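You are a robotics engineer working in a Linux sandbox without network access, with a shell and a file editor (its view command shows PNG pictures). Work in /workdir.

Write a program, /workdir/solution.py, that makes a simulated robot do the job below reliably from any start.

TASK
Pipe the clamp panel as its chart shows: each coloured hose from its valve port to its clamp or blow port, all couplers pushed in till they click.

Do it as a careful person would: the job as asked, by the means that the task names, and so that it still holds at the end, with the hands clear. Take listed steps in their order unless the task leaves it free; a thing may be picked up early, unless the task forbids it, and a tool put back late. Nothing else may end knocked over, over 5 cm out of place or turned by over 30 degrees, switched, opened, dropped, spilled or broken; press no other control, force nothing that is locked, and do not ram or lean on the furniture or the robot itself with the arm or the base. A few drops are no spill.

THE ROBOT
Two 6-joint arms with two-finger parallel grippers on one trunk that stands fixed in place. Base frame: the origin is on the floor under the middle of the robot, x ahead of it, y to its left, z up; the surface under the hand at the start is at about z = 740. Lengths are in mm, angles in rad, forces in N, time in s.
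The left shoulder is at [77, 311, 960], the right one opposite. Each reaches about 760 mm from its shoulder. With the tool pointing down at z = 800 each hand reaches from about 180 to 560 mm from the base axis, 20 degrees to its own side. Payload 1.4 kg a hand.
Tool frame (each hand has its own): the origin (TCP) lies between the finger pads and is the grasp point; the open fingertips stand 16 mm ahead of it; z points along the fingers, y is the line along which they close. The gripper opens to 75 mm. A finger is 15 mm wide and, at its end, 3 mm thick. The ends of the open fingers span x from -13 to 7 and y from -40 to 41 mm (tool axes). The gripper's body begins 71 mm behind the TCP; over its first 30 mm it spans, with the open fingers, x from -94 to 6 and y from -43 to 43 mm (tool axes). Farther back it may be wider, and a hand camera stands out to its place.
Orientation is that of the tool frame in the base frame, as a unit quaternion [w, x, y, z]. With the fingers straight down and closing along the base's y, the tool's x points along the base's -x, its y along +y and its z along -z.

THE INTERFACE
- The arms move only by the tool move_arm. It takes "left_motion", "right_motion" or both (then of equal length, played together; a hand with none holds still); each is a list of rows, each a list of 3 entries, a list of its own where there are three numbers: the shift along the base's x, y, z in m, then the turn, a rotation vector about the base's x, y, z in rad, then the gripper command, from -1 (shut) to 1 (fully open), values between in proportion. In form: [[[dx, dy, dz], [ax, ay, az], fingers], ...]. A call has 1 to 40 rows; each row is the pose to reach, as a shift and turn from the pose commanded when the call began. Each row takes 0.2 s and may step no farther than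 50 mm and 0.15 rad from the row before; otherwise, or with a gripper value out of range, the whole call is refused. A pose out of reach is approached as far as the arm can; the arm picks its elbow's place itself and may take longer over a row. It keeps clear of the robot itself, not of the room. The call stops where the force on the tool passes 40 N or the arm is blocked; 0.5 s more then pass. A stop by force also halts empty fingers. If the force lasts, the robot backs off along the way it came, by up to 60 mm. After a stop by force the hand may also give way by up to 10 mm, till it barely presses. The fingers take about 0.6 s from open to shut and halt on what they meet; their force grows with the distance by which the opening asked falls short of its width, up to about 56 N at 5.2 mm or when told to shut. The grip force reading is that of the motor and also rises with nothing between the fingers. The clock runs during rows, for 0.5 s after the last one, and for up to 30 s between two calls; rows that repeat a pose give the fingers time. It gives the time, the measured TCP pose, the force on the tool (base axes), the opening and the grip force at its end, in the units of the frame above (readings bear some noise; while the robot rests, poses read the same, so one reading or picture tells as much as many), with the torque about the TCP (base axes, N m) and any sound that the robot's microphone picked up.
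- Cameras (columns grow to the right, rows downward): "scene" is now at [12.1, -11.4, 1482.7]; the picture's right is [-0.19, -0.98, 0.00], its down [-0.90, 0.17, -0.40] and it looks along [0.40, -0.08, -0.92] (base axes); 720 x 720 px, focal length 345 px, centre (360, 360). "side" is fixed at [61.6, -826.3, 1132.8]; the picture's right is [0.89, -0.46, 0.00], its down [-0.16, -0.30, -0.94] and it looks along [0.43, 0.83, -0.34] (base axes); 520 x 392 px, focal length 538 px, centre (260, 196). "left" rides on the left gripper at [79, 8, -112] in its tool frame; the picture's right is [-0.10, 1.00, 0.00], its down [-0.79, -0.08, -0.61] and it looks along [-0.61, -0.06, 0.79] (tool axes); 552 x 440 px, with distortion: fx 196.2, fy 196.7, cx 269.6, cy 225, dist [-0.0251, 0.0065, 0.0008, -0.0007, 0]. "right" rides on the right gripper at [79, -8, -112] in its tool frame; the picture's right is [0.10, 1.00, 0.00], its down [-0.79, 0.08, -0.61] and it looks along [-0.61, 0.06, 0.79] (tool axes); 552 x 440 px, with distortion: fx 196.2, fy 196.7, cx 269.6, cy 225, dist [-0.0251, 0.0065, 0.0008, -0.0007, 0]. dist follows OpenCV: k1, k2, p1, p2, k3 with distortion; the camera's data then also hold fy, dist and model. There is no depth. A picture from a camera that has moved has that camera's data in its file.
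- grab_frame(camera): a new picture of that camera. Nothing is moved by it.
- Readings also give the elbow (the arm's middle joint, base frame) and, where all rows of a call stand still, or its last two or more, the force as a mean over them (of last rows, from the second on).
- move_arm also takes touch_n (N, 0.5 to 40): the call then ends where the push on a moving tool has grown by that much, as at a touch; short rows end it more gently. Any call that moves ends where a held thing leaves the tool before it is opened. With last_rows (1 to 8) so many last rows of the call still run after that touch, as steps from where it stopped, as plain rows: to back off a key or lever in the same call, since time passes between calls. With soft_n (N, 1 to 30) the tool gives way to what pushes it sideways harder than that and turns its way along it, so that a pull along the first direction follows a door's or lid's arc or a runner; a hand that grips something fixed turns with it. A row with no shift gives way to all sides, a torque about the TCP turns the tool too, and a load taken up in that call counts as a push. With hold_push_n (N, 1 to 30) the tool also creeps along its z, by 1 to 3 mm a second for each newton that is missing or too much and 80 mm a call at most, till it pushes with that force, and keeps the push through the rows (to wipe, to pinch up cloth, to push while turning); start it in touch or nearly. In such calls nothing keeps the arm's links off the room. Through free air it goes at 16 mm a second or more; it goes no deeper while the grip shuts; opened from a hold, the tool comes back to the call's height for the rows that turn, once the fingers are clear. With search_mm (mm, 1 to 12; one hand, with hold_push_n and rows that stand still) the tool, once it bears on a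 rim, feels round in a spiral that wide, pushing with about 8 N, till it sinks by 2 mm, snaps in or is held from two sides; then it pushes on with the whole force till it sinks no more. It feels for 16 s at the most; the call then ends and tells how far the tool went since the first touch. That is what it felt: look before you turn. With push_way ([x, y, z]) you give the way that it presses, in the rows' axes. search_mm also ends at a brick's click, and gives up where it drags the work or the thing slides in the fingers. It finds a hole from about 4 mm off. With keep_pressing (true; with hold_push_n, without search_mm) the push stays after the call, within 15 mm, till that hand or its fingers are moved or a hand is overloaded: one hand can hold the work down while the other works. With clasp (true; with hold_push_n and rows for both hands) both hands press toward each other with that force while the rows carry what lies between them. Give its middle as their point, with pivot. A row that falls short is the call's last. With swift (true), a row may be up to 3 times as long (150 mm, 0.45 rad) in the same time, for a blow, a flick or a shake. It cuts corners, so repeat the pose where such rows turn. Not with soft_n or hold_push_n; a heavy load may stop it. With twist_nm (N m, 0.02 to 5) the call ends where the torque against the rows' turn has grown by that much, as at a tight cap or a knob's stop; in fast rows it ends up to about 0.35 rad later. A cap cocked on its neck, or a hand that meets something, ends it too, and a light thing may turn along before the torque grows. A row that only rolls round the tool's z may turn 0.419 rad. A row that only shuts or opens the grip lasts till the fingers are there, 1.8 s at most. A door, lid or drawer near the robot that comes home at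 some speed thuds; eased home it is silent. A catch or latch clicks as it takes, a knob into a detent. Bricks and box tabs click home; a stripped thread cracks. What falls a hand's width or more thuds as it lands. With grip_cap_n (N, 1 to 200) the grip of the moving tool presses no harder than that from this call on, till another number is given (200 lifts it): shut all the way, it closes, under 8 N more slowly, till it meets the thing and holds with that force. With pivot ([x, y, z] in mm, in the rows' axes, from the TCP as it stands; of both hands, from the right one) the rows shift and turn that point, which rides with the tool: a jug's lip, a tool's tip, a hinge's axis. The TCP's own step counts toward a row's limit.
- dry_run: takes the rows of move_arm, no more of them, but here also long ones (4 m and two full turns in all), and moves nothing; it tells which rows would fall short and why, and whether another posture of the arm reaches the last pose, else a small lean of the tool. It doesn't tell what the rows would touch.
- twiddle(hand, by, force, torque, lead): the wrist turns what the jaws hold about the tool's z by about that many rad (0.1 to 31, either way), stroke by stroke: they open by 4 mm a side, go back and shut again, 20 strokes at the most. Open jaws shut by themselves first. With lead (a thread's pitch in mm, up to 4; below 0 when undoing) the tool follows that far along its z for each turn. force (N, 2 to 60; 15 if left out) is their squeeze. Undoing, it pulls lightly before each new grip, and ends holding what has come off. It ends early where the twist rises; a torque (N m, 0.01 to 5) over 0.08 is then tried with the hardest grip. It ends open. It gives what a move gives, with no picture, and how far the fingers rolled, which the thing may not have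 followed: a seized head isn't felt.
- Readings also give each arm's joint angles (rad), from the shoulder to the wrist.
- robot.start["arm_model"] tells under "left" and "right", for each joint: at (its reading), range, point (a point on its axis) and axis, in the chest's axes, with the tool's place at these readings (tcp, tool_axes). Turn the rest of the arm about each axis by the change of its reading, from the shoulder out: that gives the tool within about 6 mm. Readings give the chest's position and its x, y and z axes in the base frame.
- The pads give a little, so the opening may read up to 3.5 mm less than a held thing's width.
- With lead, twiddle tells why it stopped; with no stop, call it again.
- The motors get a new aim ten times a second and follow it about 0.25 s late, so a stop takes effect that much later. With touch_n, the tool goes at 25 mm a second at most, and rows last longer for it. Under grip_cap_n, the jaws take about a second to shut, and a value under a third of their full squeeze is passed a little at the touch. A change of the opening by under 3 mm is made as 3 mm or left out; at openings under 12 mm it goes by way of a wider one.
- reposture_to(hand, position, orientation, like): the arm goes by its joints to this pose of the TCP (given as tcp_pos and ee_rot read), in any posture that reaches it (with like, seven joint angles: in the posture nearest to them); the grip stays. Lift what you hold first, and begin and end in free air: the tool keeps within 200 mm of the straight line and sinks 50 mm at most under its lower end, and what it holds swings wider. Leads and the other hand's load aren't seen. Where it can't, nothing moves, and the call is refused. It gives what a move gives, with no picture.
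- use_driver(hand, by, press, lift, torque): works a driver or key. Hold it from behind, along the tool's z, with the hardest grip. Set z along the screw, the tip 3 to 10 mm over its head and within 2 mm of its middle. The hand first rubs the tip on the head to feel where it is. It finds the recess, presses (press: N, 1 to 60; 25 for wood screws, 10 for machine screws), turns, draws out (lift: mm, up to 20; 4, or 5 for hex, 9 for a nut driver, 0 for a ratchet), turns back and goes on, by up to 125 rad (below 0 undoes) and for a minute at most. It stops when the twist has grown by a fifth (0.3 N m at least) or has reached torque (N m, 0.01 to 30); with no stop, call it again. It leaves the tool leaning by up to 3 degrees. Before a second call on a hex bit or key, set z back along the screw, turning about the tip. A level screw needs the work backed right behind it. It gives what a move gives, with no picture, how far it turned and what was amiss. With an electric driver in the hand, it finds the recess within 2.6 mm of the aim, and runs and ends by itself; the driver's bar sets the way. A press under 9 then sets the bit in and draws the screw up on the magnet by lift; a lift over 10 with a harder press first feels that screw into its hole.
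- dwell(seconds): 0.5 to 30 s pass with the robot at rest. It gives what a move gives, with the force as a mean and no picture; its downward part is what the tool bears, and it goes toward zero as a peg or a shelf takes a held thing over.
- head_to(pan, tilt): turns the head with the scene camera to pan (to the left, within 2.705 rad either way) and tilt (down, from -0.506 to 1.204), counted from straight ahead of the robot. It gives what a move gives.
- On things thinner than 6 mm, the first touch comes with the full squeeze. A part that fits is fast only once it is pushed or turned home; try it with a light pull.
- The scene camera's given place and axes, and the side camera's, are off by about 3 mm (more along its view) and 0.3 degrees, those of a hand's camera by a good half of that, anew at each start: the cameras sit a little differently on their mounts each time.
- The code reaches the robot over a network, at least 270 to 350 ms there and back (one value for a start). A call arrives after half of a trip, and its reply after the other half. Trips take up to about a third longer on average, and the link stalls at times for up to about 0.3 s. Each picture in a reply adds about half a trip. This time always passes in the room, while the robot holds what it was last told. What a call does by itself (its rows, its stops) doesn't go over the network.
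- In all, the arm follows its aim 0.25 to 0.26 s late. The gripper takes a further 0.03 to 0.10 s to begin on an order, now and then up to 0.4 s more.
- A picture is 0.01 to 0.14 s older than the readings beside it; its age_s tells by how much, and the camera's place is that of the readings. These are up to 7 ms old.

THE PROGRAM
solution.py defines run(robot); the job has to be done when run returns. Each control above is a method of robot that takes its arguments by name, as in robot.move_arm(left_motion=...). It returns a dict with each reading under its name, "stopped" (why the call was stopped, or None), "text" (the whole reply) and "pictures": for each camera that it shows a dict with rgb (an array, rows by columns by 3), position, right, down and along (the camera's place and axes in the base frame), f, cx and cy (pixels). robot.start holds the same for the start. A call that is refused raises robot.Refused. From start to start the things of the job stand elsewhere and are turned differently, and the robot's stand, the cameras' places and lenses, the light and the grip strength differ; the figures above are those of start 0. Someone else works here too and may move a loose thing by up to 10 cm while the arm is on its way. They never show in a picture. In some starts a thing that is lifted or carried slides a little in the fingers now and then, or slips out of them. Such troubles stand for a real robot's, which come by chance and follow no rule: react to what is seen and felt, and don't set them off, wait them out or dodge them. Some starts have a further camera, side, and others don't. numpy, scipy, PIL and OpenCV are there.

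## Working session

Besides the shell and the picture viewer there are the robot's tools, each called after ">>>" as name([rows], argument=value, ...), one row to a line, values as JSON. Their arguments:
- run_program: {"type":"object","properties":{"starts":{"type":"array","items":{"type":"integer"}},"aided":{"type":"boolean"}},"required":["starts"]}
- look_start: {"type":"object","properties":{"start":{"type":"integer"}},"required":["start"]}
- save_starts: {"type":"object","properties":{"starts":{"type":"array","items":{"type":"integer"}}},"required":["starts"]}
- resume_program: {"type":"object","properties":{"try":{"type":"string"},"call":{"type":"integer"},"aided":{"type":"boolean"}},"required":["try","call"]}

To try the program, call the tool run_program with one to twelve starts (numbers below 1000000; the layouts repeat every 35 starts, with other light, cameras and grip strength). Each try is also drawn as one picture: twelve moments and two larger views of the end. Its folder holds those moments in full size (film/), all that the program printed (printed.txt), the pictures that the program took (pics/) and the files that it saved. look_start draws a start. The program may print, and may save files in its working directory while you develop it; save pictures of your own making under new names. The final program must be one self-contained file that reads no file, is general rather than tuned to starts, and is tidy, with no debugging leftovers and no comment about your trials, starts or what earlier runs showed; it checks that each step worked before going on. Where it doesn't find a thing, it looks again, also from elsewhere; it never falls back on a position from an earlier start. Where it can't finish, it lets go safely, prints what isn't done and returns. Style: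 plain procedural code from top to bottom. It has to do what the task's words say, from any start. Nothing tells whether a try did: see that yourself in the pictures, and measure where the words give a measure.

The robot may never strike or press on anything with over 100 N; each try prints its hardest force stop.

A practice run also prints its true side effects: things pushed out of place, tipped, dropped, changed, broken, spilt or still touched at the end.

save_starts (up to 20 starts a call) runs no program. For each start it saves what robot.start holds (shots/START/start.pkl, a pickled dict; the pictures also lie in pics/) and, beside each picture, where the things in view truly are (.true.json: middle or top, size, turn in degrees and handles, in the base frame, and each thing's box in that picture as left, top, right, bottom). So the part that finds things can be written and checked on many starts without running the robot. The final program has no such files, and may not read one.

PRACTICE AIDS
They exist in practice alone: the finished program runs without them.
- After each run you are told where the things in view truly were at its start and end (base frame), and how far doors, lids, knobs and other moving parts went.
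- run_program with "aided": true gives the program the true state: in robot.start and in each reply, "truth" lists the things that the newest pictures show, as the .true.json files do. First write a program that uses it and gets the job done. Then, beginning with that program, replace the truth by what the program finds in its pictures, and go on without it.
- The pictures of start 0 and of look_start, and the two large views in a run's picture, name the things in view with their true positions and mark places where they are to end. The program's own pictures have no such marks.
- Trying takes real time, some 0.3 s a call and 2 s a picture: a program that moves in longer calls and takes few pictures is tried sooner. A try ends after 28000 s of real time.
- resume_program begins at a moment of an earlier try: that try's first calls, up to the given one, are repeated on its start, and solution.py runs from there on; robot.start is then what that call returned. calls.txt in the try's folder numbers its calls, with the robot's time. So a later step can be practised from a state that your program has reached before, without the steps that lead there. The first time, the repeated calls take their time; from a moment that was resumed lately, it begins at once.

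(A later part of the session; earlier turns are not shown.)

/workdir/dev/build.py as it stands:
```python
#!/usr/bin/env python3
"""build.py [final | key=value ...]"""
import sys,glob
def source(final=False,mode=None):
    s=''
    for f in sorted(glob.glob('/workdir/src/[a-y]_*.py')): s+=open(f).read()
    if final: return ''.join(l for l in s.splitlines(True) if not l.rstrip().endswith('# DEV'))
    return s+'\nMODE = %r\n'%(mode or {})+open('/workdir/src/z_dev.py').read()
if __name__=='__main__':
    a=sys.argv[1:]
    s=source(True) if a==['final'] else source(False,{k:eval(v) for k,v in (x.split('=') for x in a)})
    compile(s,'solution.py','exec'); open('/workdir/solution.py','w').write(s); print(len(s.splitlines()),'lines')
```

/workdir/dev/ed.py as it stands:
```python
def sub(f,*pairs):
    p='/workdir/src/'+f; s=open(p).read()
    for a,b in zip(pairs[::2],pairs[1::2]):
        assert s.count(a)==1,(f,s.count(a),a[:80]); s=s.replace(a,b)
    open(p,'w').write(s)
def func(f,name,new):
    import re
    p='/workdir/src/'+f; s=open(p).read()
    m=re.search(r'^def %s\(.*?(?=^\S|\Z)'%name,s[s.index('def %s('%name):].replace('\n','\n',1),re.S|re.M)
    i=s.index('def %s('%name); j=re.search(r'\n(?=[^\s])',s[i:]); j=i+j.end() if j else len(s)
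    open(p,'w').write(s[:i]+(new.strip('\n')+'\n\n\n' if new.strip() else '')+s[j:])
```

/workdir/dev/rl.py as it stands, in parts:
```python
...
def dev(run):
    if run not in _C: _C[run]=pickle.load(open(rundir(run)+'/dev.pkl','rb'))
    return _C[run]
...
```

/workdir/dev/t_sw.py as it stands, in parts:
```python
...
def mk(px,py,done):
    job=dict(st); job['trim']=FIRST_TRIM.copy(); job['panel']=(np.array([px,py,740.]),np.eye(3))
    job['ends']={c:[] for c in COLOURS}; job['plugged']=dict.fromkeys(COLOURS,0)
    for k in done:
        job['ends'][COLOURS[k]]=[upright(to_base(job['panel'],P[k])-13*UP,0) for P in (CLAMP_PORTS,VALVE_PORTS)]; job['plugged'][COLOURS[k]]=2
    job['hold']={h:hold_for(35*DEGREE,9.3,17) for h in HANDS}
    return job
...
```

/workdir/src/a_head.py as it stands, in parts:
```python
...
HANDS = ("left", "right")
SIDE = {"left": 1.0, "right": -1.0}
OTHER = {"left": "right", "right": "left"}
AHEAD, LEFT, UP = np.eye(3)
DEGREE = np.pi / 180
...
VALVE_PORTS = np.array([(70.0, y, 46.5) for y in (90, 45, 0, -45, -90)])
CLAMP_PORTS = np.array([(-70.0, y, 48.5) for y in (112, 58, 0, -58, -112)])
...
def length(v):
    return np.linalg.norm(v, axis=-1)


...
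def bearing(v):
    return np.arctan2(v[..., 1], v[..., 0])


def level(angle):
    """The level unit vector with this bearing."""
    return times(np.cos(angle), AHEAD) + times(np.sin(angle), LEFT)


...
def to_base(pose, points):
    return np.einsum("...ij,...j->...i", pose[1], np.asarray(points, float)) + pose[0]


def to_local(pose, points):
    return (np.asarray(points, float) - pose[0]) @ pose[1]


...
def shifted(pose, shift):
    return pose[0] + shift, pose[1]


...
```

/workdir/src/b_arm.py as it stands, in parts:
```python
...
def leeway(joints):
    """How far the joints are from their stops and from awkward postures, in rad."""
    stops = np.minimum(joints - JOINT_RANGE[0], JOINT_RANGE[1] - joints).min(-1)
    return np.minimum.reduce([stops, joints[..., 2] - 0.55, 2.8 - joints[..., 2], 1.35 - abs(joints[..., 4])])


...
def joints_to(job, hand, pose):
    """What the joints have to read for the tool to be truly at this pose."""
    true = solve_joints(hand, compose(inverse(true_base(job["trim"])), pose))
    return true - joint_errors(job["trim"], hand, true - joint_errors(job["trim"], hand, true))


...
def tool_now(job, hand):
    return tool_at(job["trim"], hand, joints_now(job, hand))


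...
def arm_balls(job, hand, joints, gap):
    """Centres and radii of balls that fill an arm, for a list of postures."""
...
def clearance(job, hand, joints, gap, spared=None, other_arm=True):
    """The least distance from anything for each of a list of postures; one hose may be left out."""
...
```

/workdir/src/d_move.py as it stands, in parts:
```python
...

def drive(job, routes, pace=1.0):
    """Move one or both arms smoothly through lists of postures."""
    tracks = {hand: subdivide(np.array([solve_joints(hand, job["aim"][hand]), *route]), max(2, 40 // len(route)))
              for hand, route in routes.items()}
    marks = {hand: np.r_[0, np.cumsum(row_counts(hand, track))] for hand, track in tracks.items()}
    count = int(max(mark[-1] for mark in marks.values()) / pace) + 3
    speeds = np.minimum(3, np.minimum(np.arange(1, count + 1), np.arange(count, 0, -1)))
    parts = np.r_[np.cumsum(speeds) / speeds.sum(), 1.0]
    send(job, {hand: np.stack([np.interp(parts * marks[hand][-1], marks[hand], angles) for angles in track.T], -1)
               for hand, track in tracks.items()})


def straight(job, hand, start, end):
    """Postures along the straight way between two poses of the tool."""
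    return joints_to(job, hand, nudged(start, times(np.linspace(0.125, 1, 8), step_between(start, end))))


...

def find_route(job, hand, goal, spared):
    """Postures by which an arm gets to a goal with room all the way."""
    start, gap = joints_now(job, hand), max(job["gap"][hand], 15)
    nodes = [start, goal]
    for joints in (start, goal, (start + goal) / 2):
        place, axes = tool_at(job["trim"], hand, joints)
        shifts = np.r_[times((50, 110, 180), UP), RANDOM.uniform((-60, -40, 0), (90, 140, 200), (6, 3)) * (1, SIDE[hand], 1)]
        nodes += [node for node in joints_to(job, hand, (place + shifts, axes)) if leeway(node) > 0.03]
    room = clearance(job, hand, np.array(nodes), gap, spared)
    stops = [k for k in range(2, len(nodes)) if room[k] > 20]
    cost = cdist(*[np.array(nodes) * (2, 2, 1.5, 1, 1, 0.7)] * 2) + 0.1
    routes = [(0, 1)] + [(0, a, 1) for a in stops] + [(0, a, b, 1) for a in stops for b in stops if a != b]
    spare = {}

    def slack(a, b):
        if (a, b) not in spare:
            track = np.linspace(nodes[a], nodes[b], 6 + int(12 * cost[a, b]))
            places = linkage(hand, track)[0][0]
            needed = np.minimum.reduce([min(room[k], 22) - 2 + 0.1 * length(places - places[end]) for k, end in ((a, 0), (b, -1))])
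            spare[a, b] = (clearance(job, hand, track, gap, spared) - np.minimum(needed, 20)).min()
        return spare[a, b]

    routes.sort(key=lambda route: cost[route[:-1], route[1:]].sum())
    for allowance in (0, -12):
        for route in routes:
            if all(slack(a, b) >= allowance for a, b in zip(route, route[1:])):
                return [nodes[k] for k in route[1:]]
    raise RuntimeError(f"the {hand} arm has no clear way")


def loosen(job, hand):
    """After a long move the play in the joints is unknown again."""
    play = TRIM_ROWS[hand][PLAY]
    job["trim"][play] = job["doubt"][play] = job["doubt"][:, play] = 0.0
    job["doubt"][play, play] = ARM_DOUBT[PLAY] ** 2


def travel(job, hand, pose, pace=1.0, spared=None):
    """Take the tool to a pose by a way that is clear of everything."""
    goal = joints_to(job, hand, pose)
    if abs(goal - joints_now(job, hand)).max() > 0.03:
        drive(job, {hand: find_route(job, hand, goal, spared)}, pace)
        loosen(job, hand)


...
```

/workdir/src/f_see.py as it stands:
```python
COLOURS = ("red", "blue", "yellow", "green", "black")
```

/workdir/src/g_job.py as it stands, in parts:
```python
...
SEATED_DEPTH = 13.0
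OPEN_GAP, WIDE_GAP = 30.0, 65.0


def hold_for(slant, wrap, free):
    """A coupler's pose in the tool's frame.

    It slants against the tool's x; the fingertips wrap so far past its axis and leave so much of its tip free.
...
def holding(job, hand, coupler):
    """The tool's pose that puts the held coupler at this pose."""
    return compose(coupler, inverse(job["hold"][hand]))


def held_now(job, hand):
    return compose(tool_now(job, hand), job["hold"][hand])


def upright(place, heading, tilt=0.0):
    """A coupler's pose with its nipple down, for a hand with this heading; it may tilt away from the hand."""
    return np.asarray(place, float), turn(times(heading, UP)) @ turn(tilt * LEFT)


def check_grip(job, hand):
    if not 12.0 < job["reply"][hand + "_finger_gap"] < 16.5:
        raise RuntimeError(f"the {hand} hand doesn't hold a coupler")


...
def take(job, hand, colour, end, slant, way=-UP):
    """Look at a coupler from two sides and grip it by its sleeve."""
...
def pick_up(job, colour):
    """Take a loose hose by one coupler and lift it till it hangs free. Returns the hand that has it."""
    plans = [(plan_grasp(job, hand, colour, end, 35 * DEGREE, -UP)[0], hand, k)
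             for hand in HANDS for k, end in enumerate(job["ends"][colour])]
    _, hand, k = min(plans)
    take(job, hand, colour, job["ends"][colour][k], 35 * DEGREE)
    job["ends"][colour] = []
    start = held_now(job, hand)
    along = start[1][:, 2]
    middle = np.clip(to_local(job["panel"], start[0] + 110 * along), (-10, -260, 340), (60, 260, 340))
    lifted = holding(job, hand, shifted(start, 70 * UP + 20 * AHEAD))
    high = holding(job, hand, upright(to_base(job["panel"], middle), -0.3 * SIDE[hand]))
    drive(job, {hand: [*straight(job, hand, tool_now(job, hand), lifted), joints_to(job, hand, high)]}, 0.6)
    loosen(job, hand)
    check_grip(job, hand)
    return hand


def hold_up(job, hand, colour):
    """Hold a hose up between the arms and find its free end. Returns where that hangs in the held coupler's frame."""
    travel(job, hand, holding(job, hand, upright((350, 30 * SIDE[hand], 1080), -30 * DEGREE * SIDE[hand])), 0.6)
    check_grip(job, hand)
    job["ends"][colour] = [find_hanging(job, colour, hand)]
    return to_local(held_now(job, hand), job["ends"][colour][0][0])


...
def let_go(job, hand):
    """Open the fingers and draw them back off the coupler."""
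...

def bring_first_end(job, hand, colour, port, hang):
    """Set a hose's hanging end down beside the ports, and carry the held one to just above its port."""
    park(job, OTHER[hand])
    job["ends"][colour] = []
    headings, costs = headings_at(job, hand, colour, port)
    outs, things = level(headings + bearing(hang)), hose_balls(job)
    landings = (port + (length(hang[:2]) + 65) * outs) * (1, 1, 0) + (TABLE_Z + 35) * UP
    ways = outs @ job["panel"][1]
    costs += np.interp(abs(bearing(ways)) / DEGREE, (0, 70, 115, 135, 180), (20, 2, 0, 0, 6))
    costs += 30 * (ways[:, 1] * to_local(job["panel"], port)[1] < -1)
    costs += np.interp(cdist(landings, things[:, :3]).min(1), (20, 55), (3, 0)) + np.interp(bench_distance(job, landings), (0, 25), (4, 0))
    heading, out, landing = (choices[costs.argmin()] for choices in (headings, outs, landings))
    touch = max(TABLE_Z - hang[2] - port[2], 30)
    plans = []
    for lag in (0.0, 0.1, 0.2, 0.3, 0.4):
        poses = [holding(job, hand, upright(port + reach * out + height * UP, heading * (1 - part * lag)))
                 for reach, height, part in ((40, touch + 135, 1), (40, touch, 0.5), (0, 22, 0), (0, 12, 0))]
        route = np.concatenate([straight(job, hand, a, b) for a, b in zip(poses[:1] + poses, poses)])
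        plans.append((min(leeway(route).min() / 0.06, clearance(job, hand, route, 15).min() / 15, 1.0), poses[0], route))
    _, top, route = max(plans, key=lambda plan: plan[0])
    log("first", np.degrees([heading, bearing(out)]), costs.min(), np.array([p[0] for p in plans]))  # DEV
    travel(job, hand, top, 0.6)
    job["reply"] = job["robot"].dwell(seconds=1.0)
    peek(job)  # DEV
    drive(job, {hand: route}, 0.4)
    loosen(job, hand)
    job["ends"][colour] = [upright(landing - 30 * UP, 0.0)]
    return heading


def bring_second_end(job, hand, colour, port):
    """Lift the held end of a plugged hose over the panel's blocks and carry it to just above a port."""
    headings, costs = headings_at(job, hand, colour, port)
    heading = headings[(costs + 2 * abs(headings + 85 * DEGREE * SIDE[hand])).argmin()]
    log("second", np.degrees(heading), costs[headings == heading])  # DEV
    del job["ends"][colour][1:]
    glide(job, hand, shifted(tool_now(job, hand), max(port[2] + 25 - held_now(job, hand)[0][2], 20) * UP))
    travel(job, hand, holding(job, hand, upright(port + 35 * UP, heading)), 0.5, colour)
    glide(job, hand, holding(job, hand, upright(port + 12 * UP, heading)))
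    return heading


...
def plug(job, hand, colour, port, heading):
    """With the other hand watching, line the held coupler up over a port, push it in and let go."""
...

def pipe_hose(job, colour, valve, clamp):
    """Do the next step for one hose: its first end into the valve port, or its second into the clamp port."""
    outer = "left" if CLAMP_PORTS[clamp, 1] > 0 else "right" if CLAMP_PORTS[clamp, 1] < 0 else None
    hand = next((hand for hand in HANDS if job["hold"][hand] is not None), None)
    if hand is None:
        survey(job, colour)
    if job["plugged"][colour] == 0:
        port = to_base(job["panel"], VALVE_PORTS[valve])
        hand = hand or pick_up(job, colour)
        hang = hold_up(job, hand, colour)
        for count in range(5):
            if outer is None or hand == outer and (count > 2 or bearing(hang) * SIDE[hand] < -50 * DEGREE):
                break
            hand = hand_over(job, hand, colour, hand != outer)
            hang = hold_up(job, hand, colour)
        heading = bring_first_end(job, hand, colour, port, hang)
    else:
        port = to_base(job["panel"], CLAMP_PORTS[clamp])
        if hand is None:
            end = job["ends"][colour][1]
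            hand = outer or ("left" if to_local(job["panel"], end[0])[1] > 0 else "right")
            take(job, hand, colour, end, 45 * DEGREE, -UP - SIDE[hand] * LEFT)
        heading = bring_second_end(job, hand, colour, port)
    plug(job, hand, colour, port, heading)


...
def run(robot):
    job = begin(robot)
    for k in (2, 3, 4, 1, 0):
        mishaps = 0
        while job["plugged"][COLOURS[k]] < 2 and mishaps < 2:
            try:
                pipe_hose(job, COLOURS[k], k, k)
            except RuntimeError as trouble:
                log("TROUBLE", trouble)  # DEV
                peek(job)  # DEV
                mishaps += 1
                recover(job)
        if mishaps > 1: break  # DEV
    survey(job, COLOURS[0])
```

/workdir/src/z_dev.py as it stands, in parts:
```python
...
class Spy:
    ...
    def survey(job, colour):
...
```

```bash
cd /workdir/dev && for s in 30 8; do echo "=== $s"; ./lq 30.$s | grep -v "case held\|peek [0-9]*$\| take \|pick_up\|look"; done; for s in 6 31; do echo "=== $s"; ./lq 30.$s | grep  "arch\|TROUBLE\|first\|STEP\|grip\|!"; done
```

```text
=== 30
  51.4 c24 STEP yellow 0
  51.4 c27 survey yellow [(([ 173. , -208.8,    8. ]), ([-1.,  0.,  0.])), (([-147. , -192.2,    8. ]), ([ 1., -0.,  0.]))]
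  69.4 c35    grip 14.4 50.0 [ 0.3  0.7 32.2] [19.5  0.  27.8] [-0.  0. -1.] 1.0
  85.0 c42 arch [ 124.6  -45.3 -110.6] -20.0
  90.8 c43 first [110.   90.1] 1.1143526391133858 [1. 1. 1. 1. 1.]
 102.5 c46 plug right yellow
 122.2 c57    push 14 reached 8.3 [-1.9 -2.3] true (([-1. , -0. , -8.5]), 3) F [-1.7, 0.5, 17.4]
 124.1 c58    push 18 reached 10.6 [-1.7 -3.2] true (([ -1. ,  -0. , -11.5]), 3) F [-0.3, 1.6, 23.0]
 141.1 c63 STEP yellow 1
 141.1 c66 survey yellow [(([70. ,  0. , 33.5]), ([0., 0., 1.])), (([ 70.9, 196.4,   0.6]), ([-0. , -0.6,  0.8]))]
 160.5 c74    grip 14.4 49.8 [-0.3 -1.2 31.7] [18.9  0.  28.2] [ 0.2 -0.8 -0.5] -1.1
 160.5 c74 second -106.0 [0.]
 160.5 c75    ! None stopped in row 7 (left hand): the held thing left the tool; the commanded pose is now the measured one
 162.7 c75 TROUBLE stopped in row 7 (left hand): the held thing left the tool; the commanded pose is now the measured one
 171.2 c78 STEP yellow 1
 171.2 c81 survey yellow [(([70. ,  0. , 33.5]), ([0., 0., 1.])), (([ 76.8, 215.8,   1.6]), ([-0. , -0.7,  0.7]))]
 190.7 c89    grip 14.8 49.7 [ 0.2  0.1 32.4] [18.9  0.  28.2] [ 0.2 -0.7 -0.7] -1.2
 190.7 c89 second -106.0 [0.]
 193.5 c91    ! None stopped in row 19 (left hand): the force on the tool passed its limit at 40 N (the readings are from after the stop); the commanded pose is now the m
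 193.5 c91    text ['stops so far: 1, the hardest at 40 N']
 198.4 c91 TROUBLE stopped in row 19 (left hand): the force on the tool passed its limit at 40 N (the readings are from after the stop); the commanded pose is now the mea
 198.4 c94 survey red [(([ 226. , -240.2,    8. ]), ([-1., -0.,  0.])), (([ -94. , -250.8,    8. ]), ([1., 0., 0.]))]
=== 8
  51.6 c24 STEP yellow 0
  51.6 c27 survey yellow [(([ 155. , -189.2,    8. ]), ([-1., -0.,  0.])), (([-165. , -197.8,    8. ]), ([1., 0., 0.]))]
  71.9 c35    grip 14.4 50.9 [-0.2 -0.7 31.5] [19.5  0.  27.8] [-0.  0. -1.] 1.1
  86.0 c42 arch [ 127.4  -11.5 -107.2] -5.0
  91.8 c43 first [118.  112.9] 0.09159132771766787 [-5.5  1.   1.   1.   1. ]
 103.2 c46 plug right yellow
 130.7 c62    push 14 reached 11.6 [-1.6 -1.7] true (([ -1. ,   0. , -10.5]), 2) F [-2.3, -1.1, 16.4]
 132.6 c63    push 18 reached 14.4 [-2.7 -3. ] true (([  0. ,   0. , -12.5]), 2) F [0.6, 0.3, 21.6]
 148.7 c68 STEP yellow 1
 148.7 c71 survey yellow [(([70. , -0. , 33.5]), ([0., 0., 1.])), (([  4.5, 204. ,   1.1]), ([ 0.2, -0.7,  0.7]))]
 167.4 c79    grip 14.8 51.4 [ 0.3  0.1 32.4] [18.9  0.  28.2] [ 0.2 -0.7 -0.7] -1.0
 167.4 c79 second -98.0 [0.]
 176.8 c82 plug left yellow
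 198.3 c96    push 14 reached 9.4 [-2.7  3.4] true (([  0. ,   0. , -10.5]), 2) F [-0.4, -0.1, 16.6]
 200.2 c97    push 18 reached 12.0 [-4.4  4.9] true (([  0. ,   0. , -13.5]), 2) F [1.7, -4.4, 13.1]
 216.2 c102 STEP green 0
 216.2 c105 survey green [(([203. , 308.8,   8. ]), ([-1., -0.,  0.])), (([-117. ,  295.2,    8. ]), ([1., 0., 0.]))]
 233.4 c113    grip 14.4 50.8 [-0.   0.1 32.3] [19.5  0.  27.8] [-0. -0. -1.] 1.0
 250.3 c120 arch [ 117.    53.8 -113.1] 25.0
 250.3 c120 hand_over left green
 273.0 c128    grip 15.2 50.9 [-0.9  0.8 31.8] [23.4  0.  21.6] [0.4 0.9 0.1] -38.3
 283.0 c132    text ['right hand out of reach, approached as far as the arm can: row 4 (row 4: the arm would meet the other arm; short by 5.0 mm and 0.035 rad)']
 284.8 c132 TROUBLE a pose was out of reach
 284.8 c132 STEP green 0
 284.8 c133    text ['left hand out of reach, approached as far as the arm can: row 17 (row 17: the arm would meet the other arm; short by 15.0 mm and 0.0 rad)', 'the rig
 289.1 c133 TROUBLE a pose was out of reach
 289.1 c136 survey red [(([ 151.1, -253.2,    8. ]), ([-1. , -0.3,  0. ])), (([-156.1, -341.8,    8. ]), ([1. , 0.3, 0. ]))]
=== 6
  50.4 c24 STEP yellow 0
  67.9 c35    grip 14.6 55.9 [-0.   0.2 31.9] [19.5  0.  27.8] [-0. -0. -1.] 1.0
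  83.4 c42 arch [ 123.8  -48.  -111.9] -21.0
  89.0 c43 first [110.   88.8] 1.1740556017890809 [0.2 1.  1.  1.  1. ]
 137.6 c63 STEP yellow 1
 156.5 c74    grip 15.1 56.1 [ 0.3 -0.3 31.8] [18.9  0.  28.2] [ 0.3 -0.8 -0.5] -1.0
 203.2 c97 STEP green 0
 221.7 c108    grip 14.6 56.1 [ 0.3 -0.1 32.1] [19.5  0.  27.8] [ 0.  0. -1.] 1.4
 236.8 c115 arch [ 134.4    4.1 -107.9] 2.0
 257.8 c123    grip 14.8 56.3 [-0.4  0.4 31.5] [23.4  0.  21.6] [0.8 0.6 0.1] -38.3
 286.1 c136 arch [-34.1  88.1 -78.3] 111.0
 291.6 c137 first [ 102.  -146.9] 4.120162690041532 [1. 1. 1. 1. 1.]
 336.2 c156 STEP green 1
 354.3 c167    grip 15.1 56.5 [-0.1  0.1 32.6] [22.4  0.  31.7] [ 0.5  0.9 -0. ] 5.1
 401.2 c189 STEP black 0
 418.2 c200    grip 14.6 56.0 [-1.2 -0.5 32.3] [19.5  0.  27.8] [-0. -0. -1.] 1.1
 433.3 c207 arch [ 124.8   43.5 -110.5] 19.0
 453.7 c215    grip 14.8 55.9 [-0.5 -0.4 33. ] [23.4  0.  21.6] [0.5 0.9 0.1] -38.3
 482.3 c228 arch [-29.2  87.9 -76.4] 108.0
 487.9 c229 first [ 102.  -149.6] 4.547508874528145 [-0.6  1.   1.   1.   1. ]
 545.3 c255 STEP black 1
 562.9 c266    grip 0.0 43.5 [ 0.3  0.1 32.1] [18.9  0.  28.2] [ 0.4 -0.8 -0.4] 3.2
 562.9 c266 TROUBLE the right hand doesn't hold a coupler
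 572.3 c269 STEP black 1
 589.9 c280    grip 14.8 56.3 [-0.3 -0.3 31.7] [18.9  0.  28.2] [ 0.6  0.7 -0.2] -0.1
 634.7 c301 STEP blue 0
 657.0 c312    grip 14.6 55.7 [-0.2 -0.3 33.4] [19.5  0.  27.8] [ 0. -0. -1.] 1.1
 671.5 c319 arch [ 130.5   22.8 -109.5] 10.0
 693.7 c327    grip 14.8 55.9 [ 0.2  0.8 32.4] [23.4  0.  21.6] [-0.   1.  -0.1] -38.0
 721.2 c340 arch [  70.7   90.  -103.4] 52.0
 739.9 c348    grip 12.5 56.1 [-0.4  0.4 31.5] [23.4  0.  21.6] [ 1.   0.1 -0.2] -37.4
 766.1 c356 TROUBLE the left hand doesn't hold a coupler
 769.5 c357 STEP blue 0
 769.5 c357 TROUBLE the left hand doesn't hold a coupler
=== 31
  50.1 c24 STEP yellow 0
  67.0 c35    grip 14.4 58.9 [ 0.  -0.6 32. ] [19.5  0.  27.8] [-0. -0. -1.] 1.1
  81.9 c42 arch [ 128.3  -34.4 -107.8] -15.0
  87.5 c43 first [122. 107.] 0.5051233060401137 [0.9 1.  1.  1.  1. ]
 145.8 c70 STEP yellow 1
 163.0 c81    grip 14.8 58.9 [-0.   0.1 32.4] [18.9  0.  28.2] [ 0.3 -0.7 -0.6] -1.1
 205.7 c100 STEP green 0
 222.4 c111    grip 14.4 59.8 [-0.5  0.1 30.7] [19.5  0.  27.8] [-0.  0. -1.] 1.0
 238.5 c118 arch [ 129.5   33.  -112.8] 14.0
 260.8 c126    grip 14.8 58.6 [-0.5  0.9 30.8] [23.4  0.  21.6] [0.6 0.8 0.1] -38.4
 289.4 c139 arch [-28.5  85.4 -68.7] 108.0
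 294.9 c140 first [ 118.  -133.5] 0.16127776218499923 [1. 1. 1. 1. 1.]
 341.5 c160 STEP green 1
 358.8 c171    grip 14.8 59.4 [ 0.2 -0.4 31.3] [18.9  0.  28.2] [ 0.4  0.9 -0.2] -0.5
 413.4 c197 STEP black 0
 431.3 c208    grip 14.4 58.6 [-1.2  0.9 33.2] [19.5  0.  27.8] [ 0.  0. -1.] 1.0
 447.1 c215 arch [ 123.7   48.5 -109. ] 21.0
 465.1 c223    grip 14.8 58.7 [ 0.1  0.9 32.2] [23.4  0.  21.6] [0.5 0.9 0.1] -38.3
 493.7 c236 arch [-37.4  93.9 -66.1] 112.0
 499.3 c237 first [ 110.  -138.3] 0.40530834180224246 [1. 1. 1. 1. 1.]
 556.6 c263 STEP black 1
 574.6 c274    grip 14.4 59.4 [-0.7 -0.3 32.8] [18.9  0.  28.2] [ 0.3  1.  -0. ] -0.1
 630.5 c301 STEP blue 0
 649.0 c312    grip 14.4 58.3 [ 0.2  1.1 31.5] [19.5  0.  27.8] [ 0.  0. -1.] 1.0
 664.5 c319 arch [ 123.8   50.3 -113.1] 22.0
 686.2 c327    grip 14.8 58.9 [ 0.2  0.1 31.7] [23.4  0.  21.6] [-0.1  1.  -0. ] -37.7
 713.7 c340 arch [  72.2   90.7 -100.5] 51.0
 734.3 c348    grip 0.0 40.6 [-0.3 -0.1 32.5] [23.4  0.  21.6] [ 1.   0.2 -0.2] -37.0
 734.3 c348 TROUBLE the left hand doesn't hold a coupler
 742.4 c351 STEP blue 0
 748.1 c356 arch [  70.3   85.8 -106.5] 51.0
 769.0 c364    grip 0.0 29.6 [-0.5 -0.9 32.3] [23.4  0.  21.6] [ 0.9  0.2 -0.3] -36.9
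 769.0 c364 TROUBLE the left hand doesn't hold a coupler
```

```bash
cd /workdir/dev && grep -n "c34[0-9] \|c36[0-4] " ../runs/030_start31/log.txt | cut -c1-150; python3 - <<'E'
from rl import *
D=dev('30.31')
for c in D['cases']:
    if c['kind'] in('hang','free') and c['colour'] in('blue','green'): print(c['kind'],c['colour'],c['views'],c['true'][0],c['true'][1][:,2].round(2))
E
```

```text
252: 713.7 c340    look 103 right False None [0. 0. 0.] [0. 0. 0.]
253: 713.7 c340    case hang blue true-guess [70.5 89.6 49.5] [14.8  2.7]
254: 713.7 c340 arch [  72.2   90.7 -100.5] 51.0
255: 713.7 c340 hand_over right blue
256: 713.7 c340 take left blue
257: 713.7 c340 viewpoint left
258: 720.4 c342    look 104 left True 17/26 [-0.2 -0.   0.1] [ 0.   0.1 -0. ]
259: 725.8 c344    look 105 left False None [0. 0. 0.] [0. 0. 0.]
260: 725.8 c344    case free blue true-guess [-0.2 -0.8 -1.1] [ 0. -0.]
261: 734.3 c348    grip 0.0 40.6 [-0.3 -0.1 32.5] [23.4  0.  21.6] [ 1.   0.2 -0.2] -37.0
262: 734.3 c348 TROUBLE the left hand doesn't hold a coupler
263: 734.3 c348 let_go left
273: 760.7 c360    look 110 left False None [0. 0. 0.] [0. 0. 0.]
274: 760.7 c360    case free blue true-guess [0. 0. 0.] [-0.  0.]
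275: 769.0 c364    grip 0.0 29.6 [-0.5 -0.9 32.3] [23.4  0.  21.6] [ 0.9  0.2 -0.3] -36.9
276: 769.0 c364 TROUBLE the left hand doesn't hold a coupler
277: 769.0 c364 let_go left
free green [38, 39] [217.9 376.3 748. ] [ 1.  -0.1  0. ]
hang green [40, 41, 42] [474.5  -3.1 962.4] [-0.2  0.   1. ]
free green [43, 44] [474.5  -3.1 962.4] [-0.2  0.   1. ]
hang green [45, 46, 47] [ 281.6   27.4 1008.5] [-0.2  0.1  1. ]
free green [55, 56] [ 280.5 -127.5  740.1] [0.3 0.  0.9]
free blue [94, 95] [232.7 223.5 748. ] [1.  0.2 0. ]
hang blue [96, 97, 98] [479.3  12.7 963.4] [-0.2  0.   1. ]
free blue [99, 100] [479.3  12.7 963.4] [-0.2  0.   1. ]
hang blue [101, 102, 103] [364.6  81.4 975.8] [0.2 0.2 1. ]
free blue [104, 105] [364.6  80.4 974.8] [0.2 0.2 1. ]
hang blue [106, 107, 108] [365.4  76.2 969.9] [0.2 0.2 1. ]
free blue [109, 110] [365.4  76.2 969.9] [0.2 0.2 1. ]
```

```bash
cd /workdir/dev && python3 rl.py 30.31 96,98,100,101,102,105 3 1
```

```text
(no output)
```

View /workdir/view/a.png

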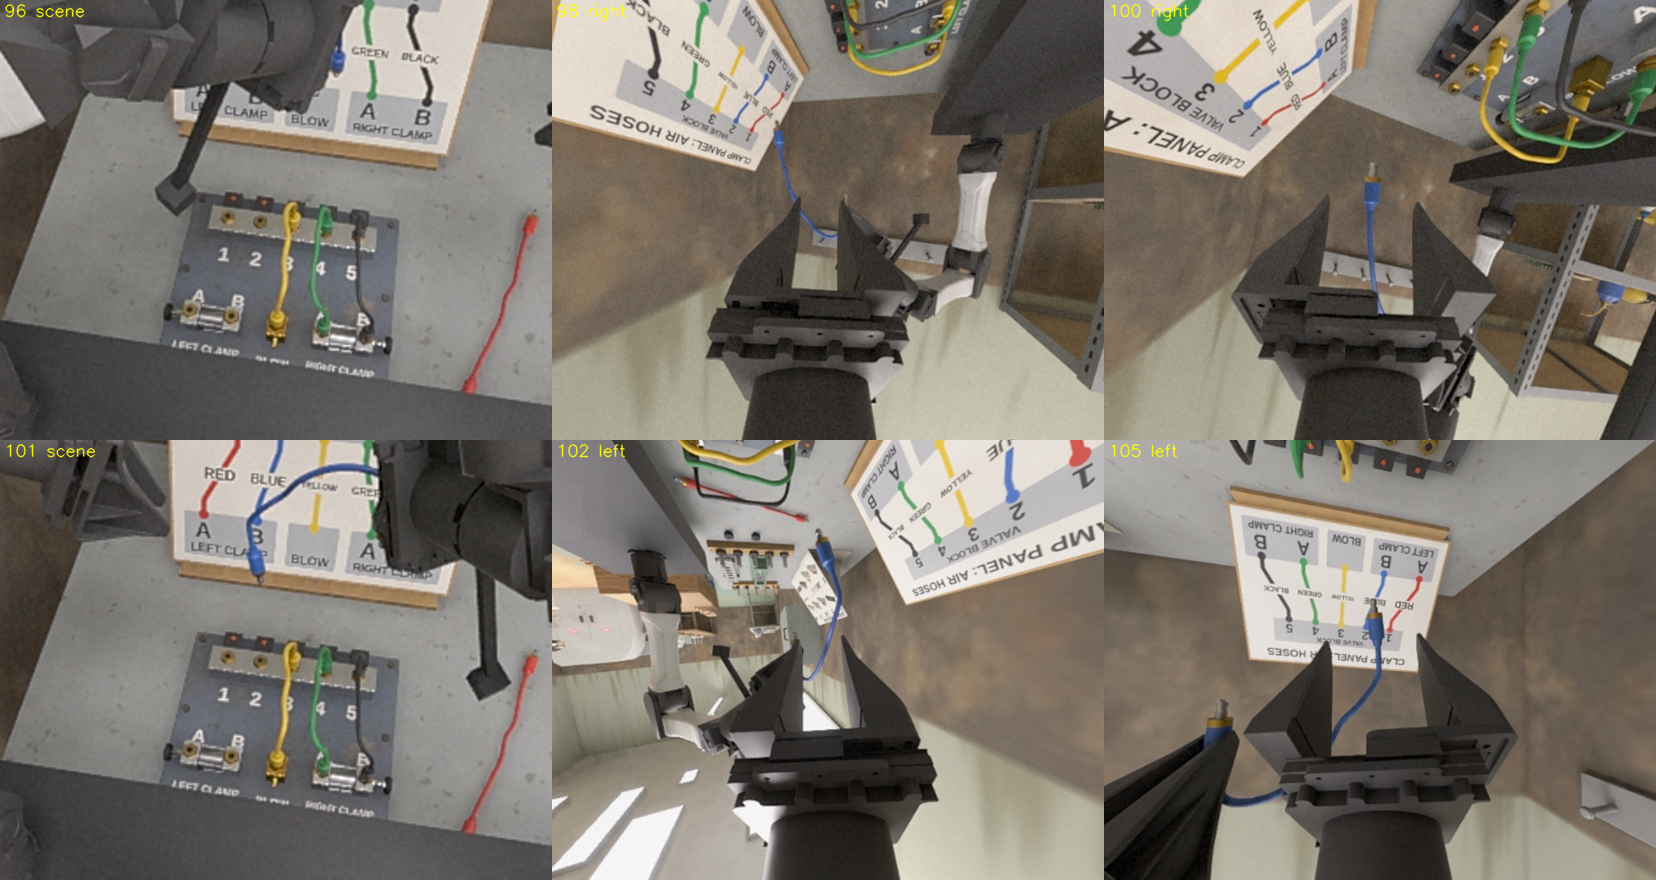

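```bash
cd /workdir/dev && cat > t_h2.py <<'E'
from t_sw import *
def scan(job,hand,colour,port,gap=22):
    hs=np.arange(30,141,5)*DEGREE*-SIDE[hand]
    seat=holding(job,hand,upright(port-13*UP+0*level(hs),hs))
    poses=[seat]+[shifted(seat,-d*seat[1][...,2]) for d in (15,35,60)]
    J=np.stack([joints_to(job,hand,p) for p in poses],1)
    K=np.stack([joints_to(job,hand,shifted(seat,h*UP)) for h in (0,25,75)],1)
    r1=clearance(job,hand,J[:,1:3].reshape(-1,6),gap,colour,False).reshape(len(hs),-1).min(1)
    r0=clearance(job,hand,K[:,0]*.85+.15*K[:,1],gap,colour,False)
    e=np.minimum(leeway(J).min(1),leeway(K).min(1))
    return ' '.join('%3d'%min(a,b,9) if c>.05 else ('%2d*'%max(-9,min(a,b,9)) if c>-0.1 else '  .') for a,b,c in zip(r0,r1,e))
print(' '*24,' '.join('%3d'%h for h in range(30,141,5)))
for px,py in ((350,-60),(350,90),(300,-60),(300,40)):
    order=(1,2,3,4,0)
    for n,k in enumerate(order):
        j2=mk(px,py,order[:n]); j2['hold']={h:hold_for(40*DEGREE,7.3,17) for h in HANDS}; hand='right' if k==0 else 'left'
        for nm,P in (('v',VALVE_PORTS),('c',CLAMP_PORTS)):
            print(px,'%3d'%py,'%-7s'%COLOURS[k],'%-6s'%hand,nm,scan(j2,hand,COLOURS[k],to_base(j2['panel'],P[k])))
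E
python3 t_h2.py
```

```text
                          30  35  40  45  50  55  60  65  70  75  80  85  90  95 100 105 110 115 120 125 130 135 140
350 -60 blue    left   v   8   8   8   8   8   8   8   8   8   8   8   8   8   8   8   8   8   8   8  8*   .   .   .
350 -60 blue    left   c -48 -45 -36 -35 -22  -8   5   8   8   8   8   8   8   8   8   8   8   8   8   8   8   8  8*
350 -60 yellow  left   v  -6  -8 -10 -10  -9  -8  -8  -7 -10  -9  -9 -11  -7  -6  -7  -7  -8  -7  -4 -1*   .   .   .
350 -60 yellow  left   c -48 -45 -36 -35 -22  -8   0  -5 -10 -12  -8  -9  -8  -9  -8 -11  -9 -10 -12  -8  -8  -8  -7
350 -60 green   left   v -12 -14 -13 -12 -10 -12  -9  -9 -11  -8  -8  -8  -8  -6  -8  -9  -8  -7  -3   .   .   .   .
350 -60 green   left   c -48 -45 -36 -35 -22  -8   0  -5 -10 -13  -8 -10  -8  -9 -11  -9  -6 -10 -13  -8  -9  -8 -16
350 -60 black   left   v -20 -11 -11 -11  -9 -10  -9  -8 -10  -8  -9  -8  -6  -8 -10  -8  -8 -7*   .   .   .   .   .
350 -60 black   left   c -48 -45 -36 -35 -22  -8  -2  -5  -8 -10  -7 -14 -12  -8 -10  -8  -4  -8 -10  -7  -8 -11 -15
350 -60 red     right  v -20 -11 -11 -11  -9 -10  -9  -8 -10  -8  -9 -13 -10  -8 -10  -8  -8  -7  -3  -1   .   .   .
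350 -60 red     right  c -48 -45 -36 -35 -22  -8  -3  -5  -8 -10  -7 -14 -12  -8 -10  -8  -4  -8 -10  -7  -8 -11 -15
350  90 blue    left   v   8   8   8   8   8   8   8   8   8   8   8   8   8   8   8   8  8*  8*   .   .   .   .   .
350  90 blue    left   c   .   .   .   .   .   .   .  8*  8*  8*   8   8   8   8   8   8  8*  8*   .   .   .   .   .
350  90 yellow  left   v  -6  -8 -10 -10  -9  -8  -8  -7 -10  -9  -9 -11  -7  -6  -7  -7  -8  -7 -4*   .   .   .   .
350  90 yellow  left   c   .   .   .   .   .   .   . -5* -9* -9*  -8  -9  -8  -9  -8 -11  -9 -10 -12 -8*   .   .   .
350  90 green   left   v -12 -14 -13 -12 -10 -12  -9  -9 -11  -8  -8  -8  -8  -6  -8  -9  -8  -7  -3 -1*   .   .   .
350  90 green   left   c -48 -9* -9* -9* -9* -8*  0* -5* -9* -13  -8 -11  -8  -9 -11  -9  -6 -10 -13  -8  -9 -8*   .
350  90 black   left   v -20 -11 -11 -11  -9 -10  -9  -8 -10  -8  -9  -8  -6  -8 -10  -8  -8  -7  -3 -1*   .   .   .
350  90 black   left   c -48 -45 -36 -35 -22  -8  -3  -5  -8 -10  -7 -14 -12  -8 -10  -8  -4  -8 -10  -7  -8 -11 -9*
350  90 red     right  v -20 -11 -11 -11  -9 -10  -9  -8 -10  -8  -9 -13 -10  -8 -10  -8 -8*   .   .   .   .   .   .
350  90 red     right  c -48 -45 -36 -35 -22  -8  -2  -5  -8 -10  -7 -14 -12  -8 -10  -8  -4  -8 -10  -7  -8 -11   .
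300 -60 blue    left   v   8   8   8   8   8   8   8   8   8   8   8   8   8   8   8   8   8   8   8   8   8  8*   .
300 -60 blue    left   c -48 -48 -48 -9* -9* -9* -9* -9* -9*  2*  8*   8   8   8   8   8   8   8   8   8   8   8   8
300 -60 yellow  left   v  -6  -8 -10 -10  -9  -8  -8  -7 -10  -9  -9 -11  -7  -6  -7  -7  -8  -7  -4  -1   1  5*   .
300 -60 yellow  left   c -48 -48 -48 -48 -48 -48 -36 -29 -13 -12  -8  -9  -8  -9  -8 -11  -9 -10 -12  -8  -8  -8  -7
300 -60 green   left   v -12 -14 -13 -12 -10 -12  -9  -9 -11  -8  -8  -8  -8  -6  -8  -9  -8  -7  -3  -1   1   .   .
300 -60 green   left   c -48 -48 -48 -48 -48 -48 -36 -29 -13 -13  -8 -10  -8  -9 -11  -9  -6 -10 -13  -8  -9  -8 -16
300 -60 black   left   v -20 -11 -11 -11  -9 -10  -9  -8 -10  -8  -9  -8  -6  -8 -10  -8  -8  -7  -3  -1   .   .   .
300 -60 black   left   c -48 -48 -48 -48 -48 -48 -36 -29 -13 -10  -7 -14 -12  -8 -10  -8  -4  -8 -10  -7  -8 -11 -15
300 -60 red     right  v -20 -11 -11 -11  -9 -10  -9  -8 -10  -8  -9 -13 -10  -8 -10  -8  -8  -7  -3  -1   1  4*   .
300 -60 red     right  c -48 -48 -48 -48 -48 -48 -36 -29 -13 -10  -7 -14 -12  -8 -10  -8  -4  -8 -10  -7  -8 -11 -15
300  40 blue    left   v   8   8   8   8   8   8   8   8   8   8   8   8   8   8   8   8   8   8  8*  8*   .   .   .
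300  40 blue    left   c   .   .   .   .   .   .   .   .   .   .  8*  8*  8*   8   8   8   8   8   8  8*  8*   .   .
300  40 yellow  left   v  -6  -8 -10 -10  -9  -8  -8  -7 -10  -9  -9 -11  -7  -6  -7  -7  -8  -7  -4 -1*  1*   .   .
300  40 yellow  left   c -9* -9* -9*   .   .   .   .   .   . -9* -8* -9*  -8  -9  -8 -11  -9 -10 -12  -8  -8 -8* -7*
300  40 green   left   v -12 -14 -13 -12 -10 -12  -9  -9 -11  -8  -8  -8  -8  -6  -8  -9  -8  -7  -3  -1   1  4*   .
300  40 green   left   c -48 -48 -48 -48 -9* -9* -9* -9* -9* -9*  -8 -10  -8  -9 -11  -9  -6 -10 -13  -8  -9  -8 -16
300  40 black   left   v -20 -11 -11 -11  -9 -10  -9  -8 -10  -8  -9  -8  -6  -8 -10  -8  -8  -7  -3  -1   1  4*   .
300  40 black   left   c -48 -48 -48 -48 -48 -48 -36 -29 -13 -10  -7 -14 -12  -8 -10  -8  -4  -8 -10  -7  -8 -11 -15
300  40 red     right  v -20 -11 -11 -11  -9 -10  -9  -8 -10  -8  -9 -13 -10  -8 -10  -8  -8  -7  -3  -1  1*   .   .
300  40 red     right  c -48 -48 -48 -48 -48 -48 -36 -29 -13 -10  -7 -14 -12  -8 -10  -8  -4  -8 -10  -7  -8 -11 -15
```

```bash
cd /workdir/dev && cat > /tmp/p.py <<'E'
from ed import *
func('g_job.py','hand_over','''
def hand_over(job, giver, colour, bend):
    """The other hand takes the hanging coupler, the hands change heights, and the first lets go.

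    A hose keeps the way it was first bent, so it is led off at this angle to the taker's heading.
    """
    taker, side, end = OTHER[giver], SIDE[giver], job["ends"][colour][0]
    job["gap"][taker] = WIDE_GAP
    first = bearing(end[0] - held_now(job, giver)[0]) * side / DEGREE + 140 - 0.56 * bend
    take(job, taker, colour, end, 30 * DEGREE, 20 * level(first * side * DEGREE))
    job["ends"][colour] = []
    place = np.array([450, -20 * side, 0])
    for part, height, span, other_height, tilt in [(0, 970, 135, 1070, 0), (0.7, 985, 160, 1025, 10), (1, 1005, 195, 990, 30),
                                                   (1, 1020, 220, 975, 40), (1, 1030, 135, 945, 0)]:
        poses = {taker: upright(place + height * UP, (first + part * (125 - bend - first)) * DEGREE * side),
                 giver: upright(place + span * level(125 * DEGREE * side) + other_height * UP, -55 * DEGREE * side, tilt * DEGREE)}
        drive(job, {hand: straight(job, hand, tool_now(job, hand), holding(job, hand, pose)) for hand, pose in poses.items()}, 0.5)
    loosen(job, taker)
    check_grip(job, taker)
    let_go(job, giver)
    return taker
''')
func('g_job.py','pipe_hose','''
def pipe_hose(job, colour, number):
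    """Do the next step for one hose: its first end into the valve port, or its second into the clamp port."""
    plugger, direction = FIRST_ENDS[number]
    inward = direction * SIDE[plugger] > 0
    hand = next((hand for hand in HANDS if job["hold"][hand] is not None), None)
    if hand is None:
        survey(job, colour)
    if job["plugged"][colour] == 0:
        port = to_base(job["panel"], VALVE_PORTS[number])
        hand = hand or pick_up(job, colour)
        hang = hold_up(job, hand, colour)
        for count in range(3):
            if hand == plugger and (count > 0 or inward == (bearing(hang) * SIDE[hand] < -70 * DEGREE)):
                break
            hand = hand_over(job, hand, colour, 120 if inward and hand != plugger else 25)
            hang = hold_up(job, hand, colour)
        heading = bring_first_end(job, hand, colour, port, hang, direction * DEGREE)
    else:
        port = to_base(job["panel"], CLAMP_PORTS[number])
        if hand is None:
            plugged, end = job["ends"][colour]
            hand = "left" if direction > 0 else "right"
            take(job, hand, colour, end, 45 * DEGREE, 2 * level(bearing(plugged[0] - end[0])) - SIDE[hand] * LEFT - 2 * UP)
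        heading = bring_second_end(job, hand, colour, port)
    plug(job, hand, colour, port, heading)
''')
sub('g_job.py',
'OPEN_GAP, WIDE_GAP = 30.0, 65.0\n','''OPEN_GAP, WIDE_GAP = 30.0, 65.0
# For each valve port from the left: the hand that plugs it, and the bearing at which the hose's other end waits.
FIRST_ENDS = [("left", 120), ("right", 80), ("right", 118), ("right", -120), ("right", -120)]
# The order of work, which leaves every port free on the side that its hand comes from.
ORDER = (1, 2, 2, 1, 3, 3, 4, 4, 0, 0)
''',
'def bring_first_end(job, hand, colour, port, hang):','def bring_first_end(job, hand, colour, port, hang, direction):',
'''    ways = outs @ job["panel"][1]
    costs += np.interp(abs(bearing(ways)) / DEGREE, (0, 70, 115, 135, 180), (20, 2, 0, 0, 6))
    costs += 30 * (ways[:, 1] * to_local(job["panel"], port)[1] < -1)
''','''    costs += 15 * length(outs @ job["panel"][1] - level(direction)) ** 2
''',
'upright(to_base(job["panel"], middle), -0.3 * SIDE[hand]))','upright(to_base(job["panel"], middle), np.clip(bearing(along), -0.3, 0.3) - 0.2))',
'''    travel(job, hand, holding(job, hand, upright(port + 35 * UP, heading)), 0.5, colour)
''','''    drive(job, {hand: [joints_to(job, hand, holding(job, hand, upright(port + 35 * UP, heading)))]}, 0.4)
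    loosen(job, hand)
''',
'''    for k in (2, 3, 4, 1, 0):
        mishaps = 0
        while job["plugged"][COLOURS[k]] < 2 and mishaps < 2:
            try:
                pipe_hose(job, COLOURS[k], k, k)
''','''    for step, k in enumerate(ORDER):
        mishaps = 0
        while job["plugged"][COLOURS[k]] <= ORDER[:step].count(k) and mishaps < 3:
            try:
                pipe_hose(job, COLOURS[k], k)
''','mishaps > 1','mishaps > 2')
sub('d_move.py','def find_route(job, hand, goal, spared):','def find_route(job, hand, goal):',
'np.array(nodes), gap, spared)','np.array(nodes), gap)','track, gap, spared)','track, gap)','pace=1.0, spared=None):','pace=1.0):','goal, spared)}','goal)}')
E
PYTHONPATH=. python3 /tmp/p.py && python3 build.py truth=1 peek=1; cat > t_x2.py <<'E'
from t_sw import *
job=mk(300,0,(2,3,4,1))
for bend,first in ((120,55),(25,106)):
  for sg in (35,40):
    job['hold']={'left':hold_for(sg*DEGREE,7.3,17),'right':hold_for(30*DEGREE,11.8,17)}; o=[]
    for part,height,span,oh,tilt in [(0, 970, 135, 1070, 0), (0.7, 985, 160, 1025, 10), (1, 1005, 195, 990, 30),(1, 1020, 220, 975, 40), (1, 1030, 135, 945, 0)]:
        place=np.array([450,-20,0]); P={'right':upright(place+height*UP,(first+part*(125-bend-first))*DEGREE),'left':upright(place+span*level(125*DEGREE)+oh*UP,-55*DEGREE,tilt*DEGREE)}
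        J={h:joints_to(job,h,holding(job,h,P[h])) for h in P}; B={h:arm_balls(job,h,J[h][None],15) for h in P}
        o.append('%.2f %.2f %d |'%(*[leeway(J[h]) for h in J],(cdist(B['left'][0][0],B['right'][0][0])-B['left'][1][:,None]-B['right'][1]).min()))
    print(bend,sg,*o)
E
python3 t_x2.py
```

```text
1258 lines
120 35 0.89 0.85 102 | 0.92 0.75 93 | 0.74 0.45 64 | 0.74 0.33 60 | 0.74 0.54 72 |
120 40 0.89 0.72 102 | 0.92 0.64 84 | 0.74 0.36 55 | 0.74 0.24 50 | 0.74 0.63 64 |
25 35 0.18 0.85 131 | 0.31 0.75 138 | 0.30 0.45 131 | 0.23 0.33 126 | 0.18 0.54 127 |
25 40 0.18 0.72 131 | 0.31 0.64 138 | 0.30 0.36 123 | 0.23 0.24 115 | 0.18 0.63 119 |
```

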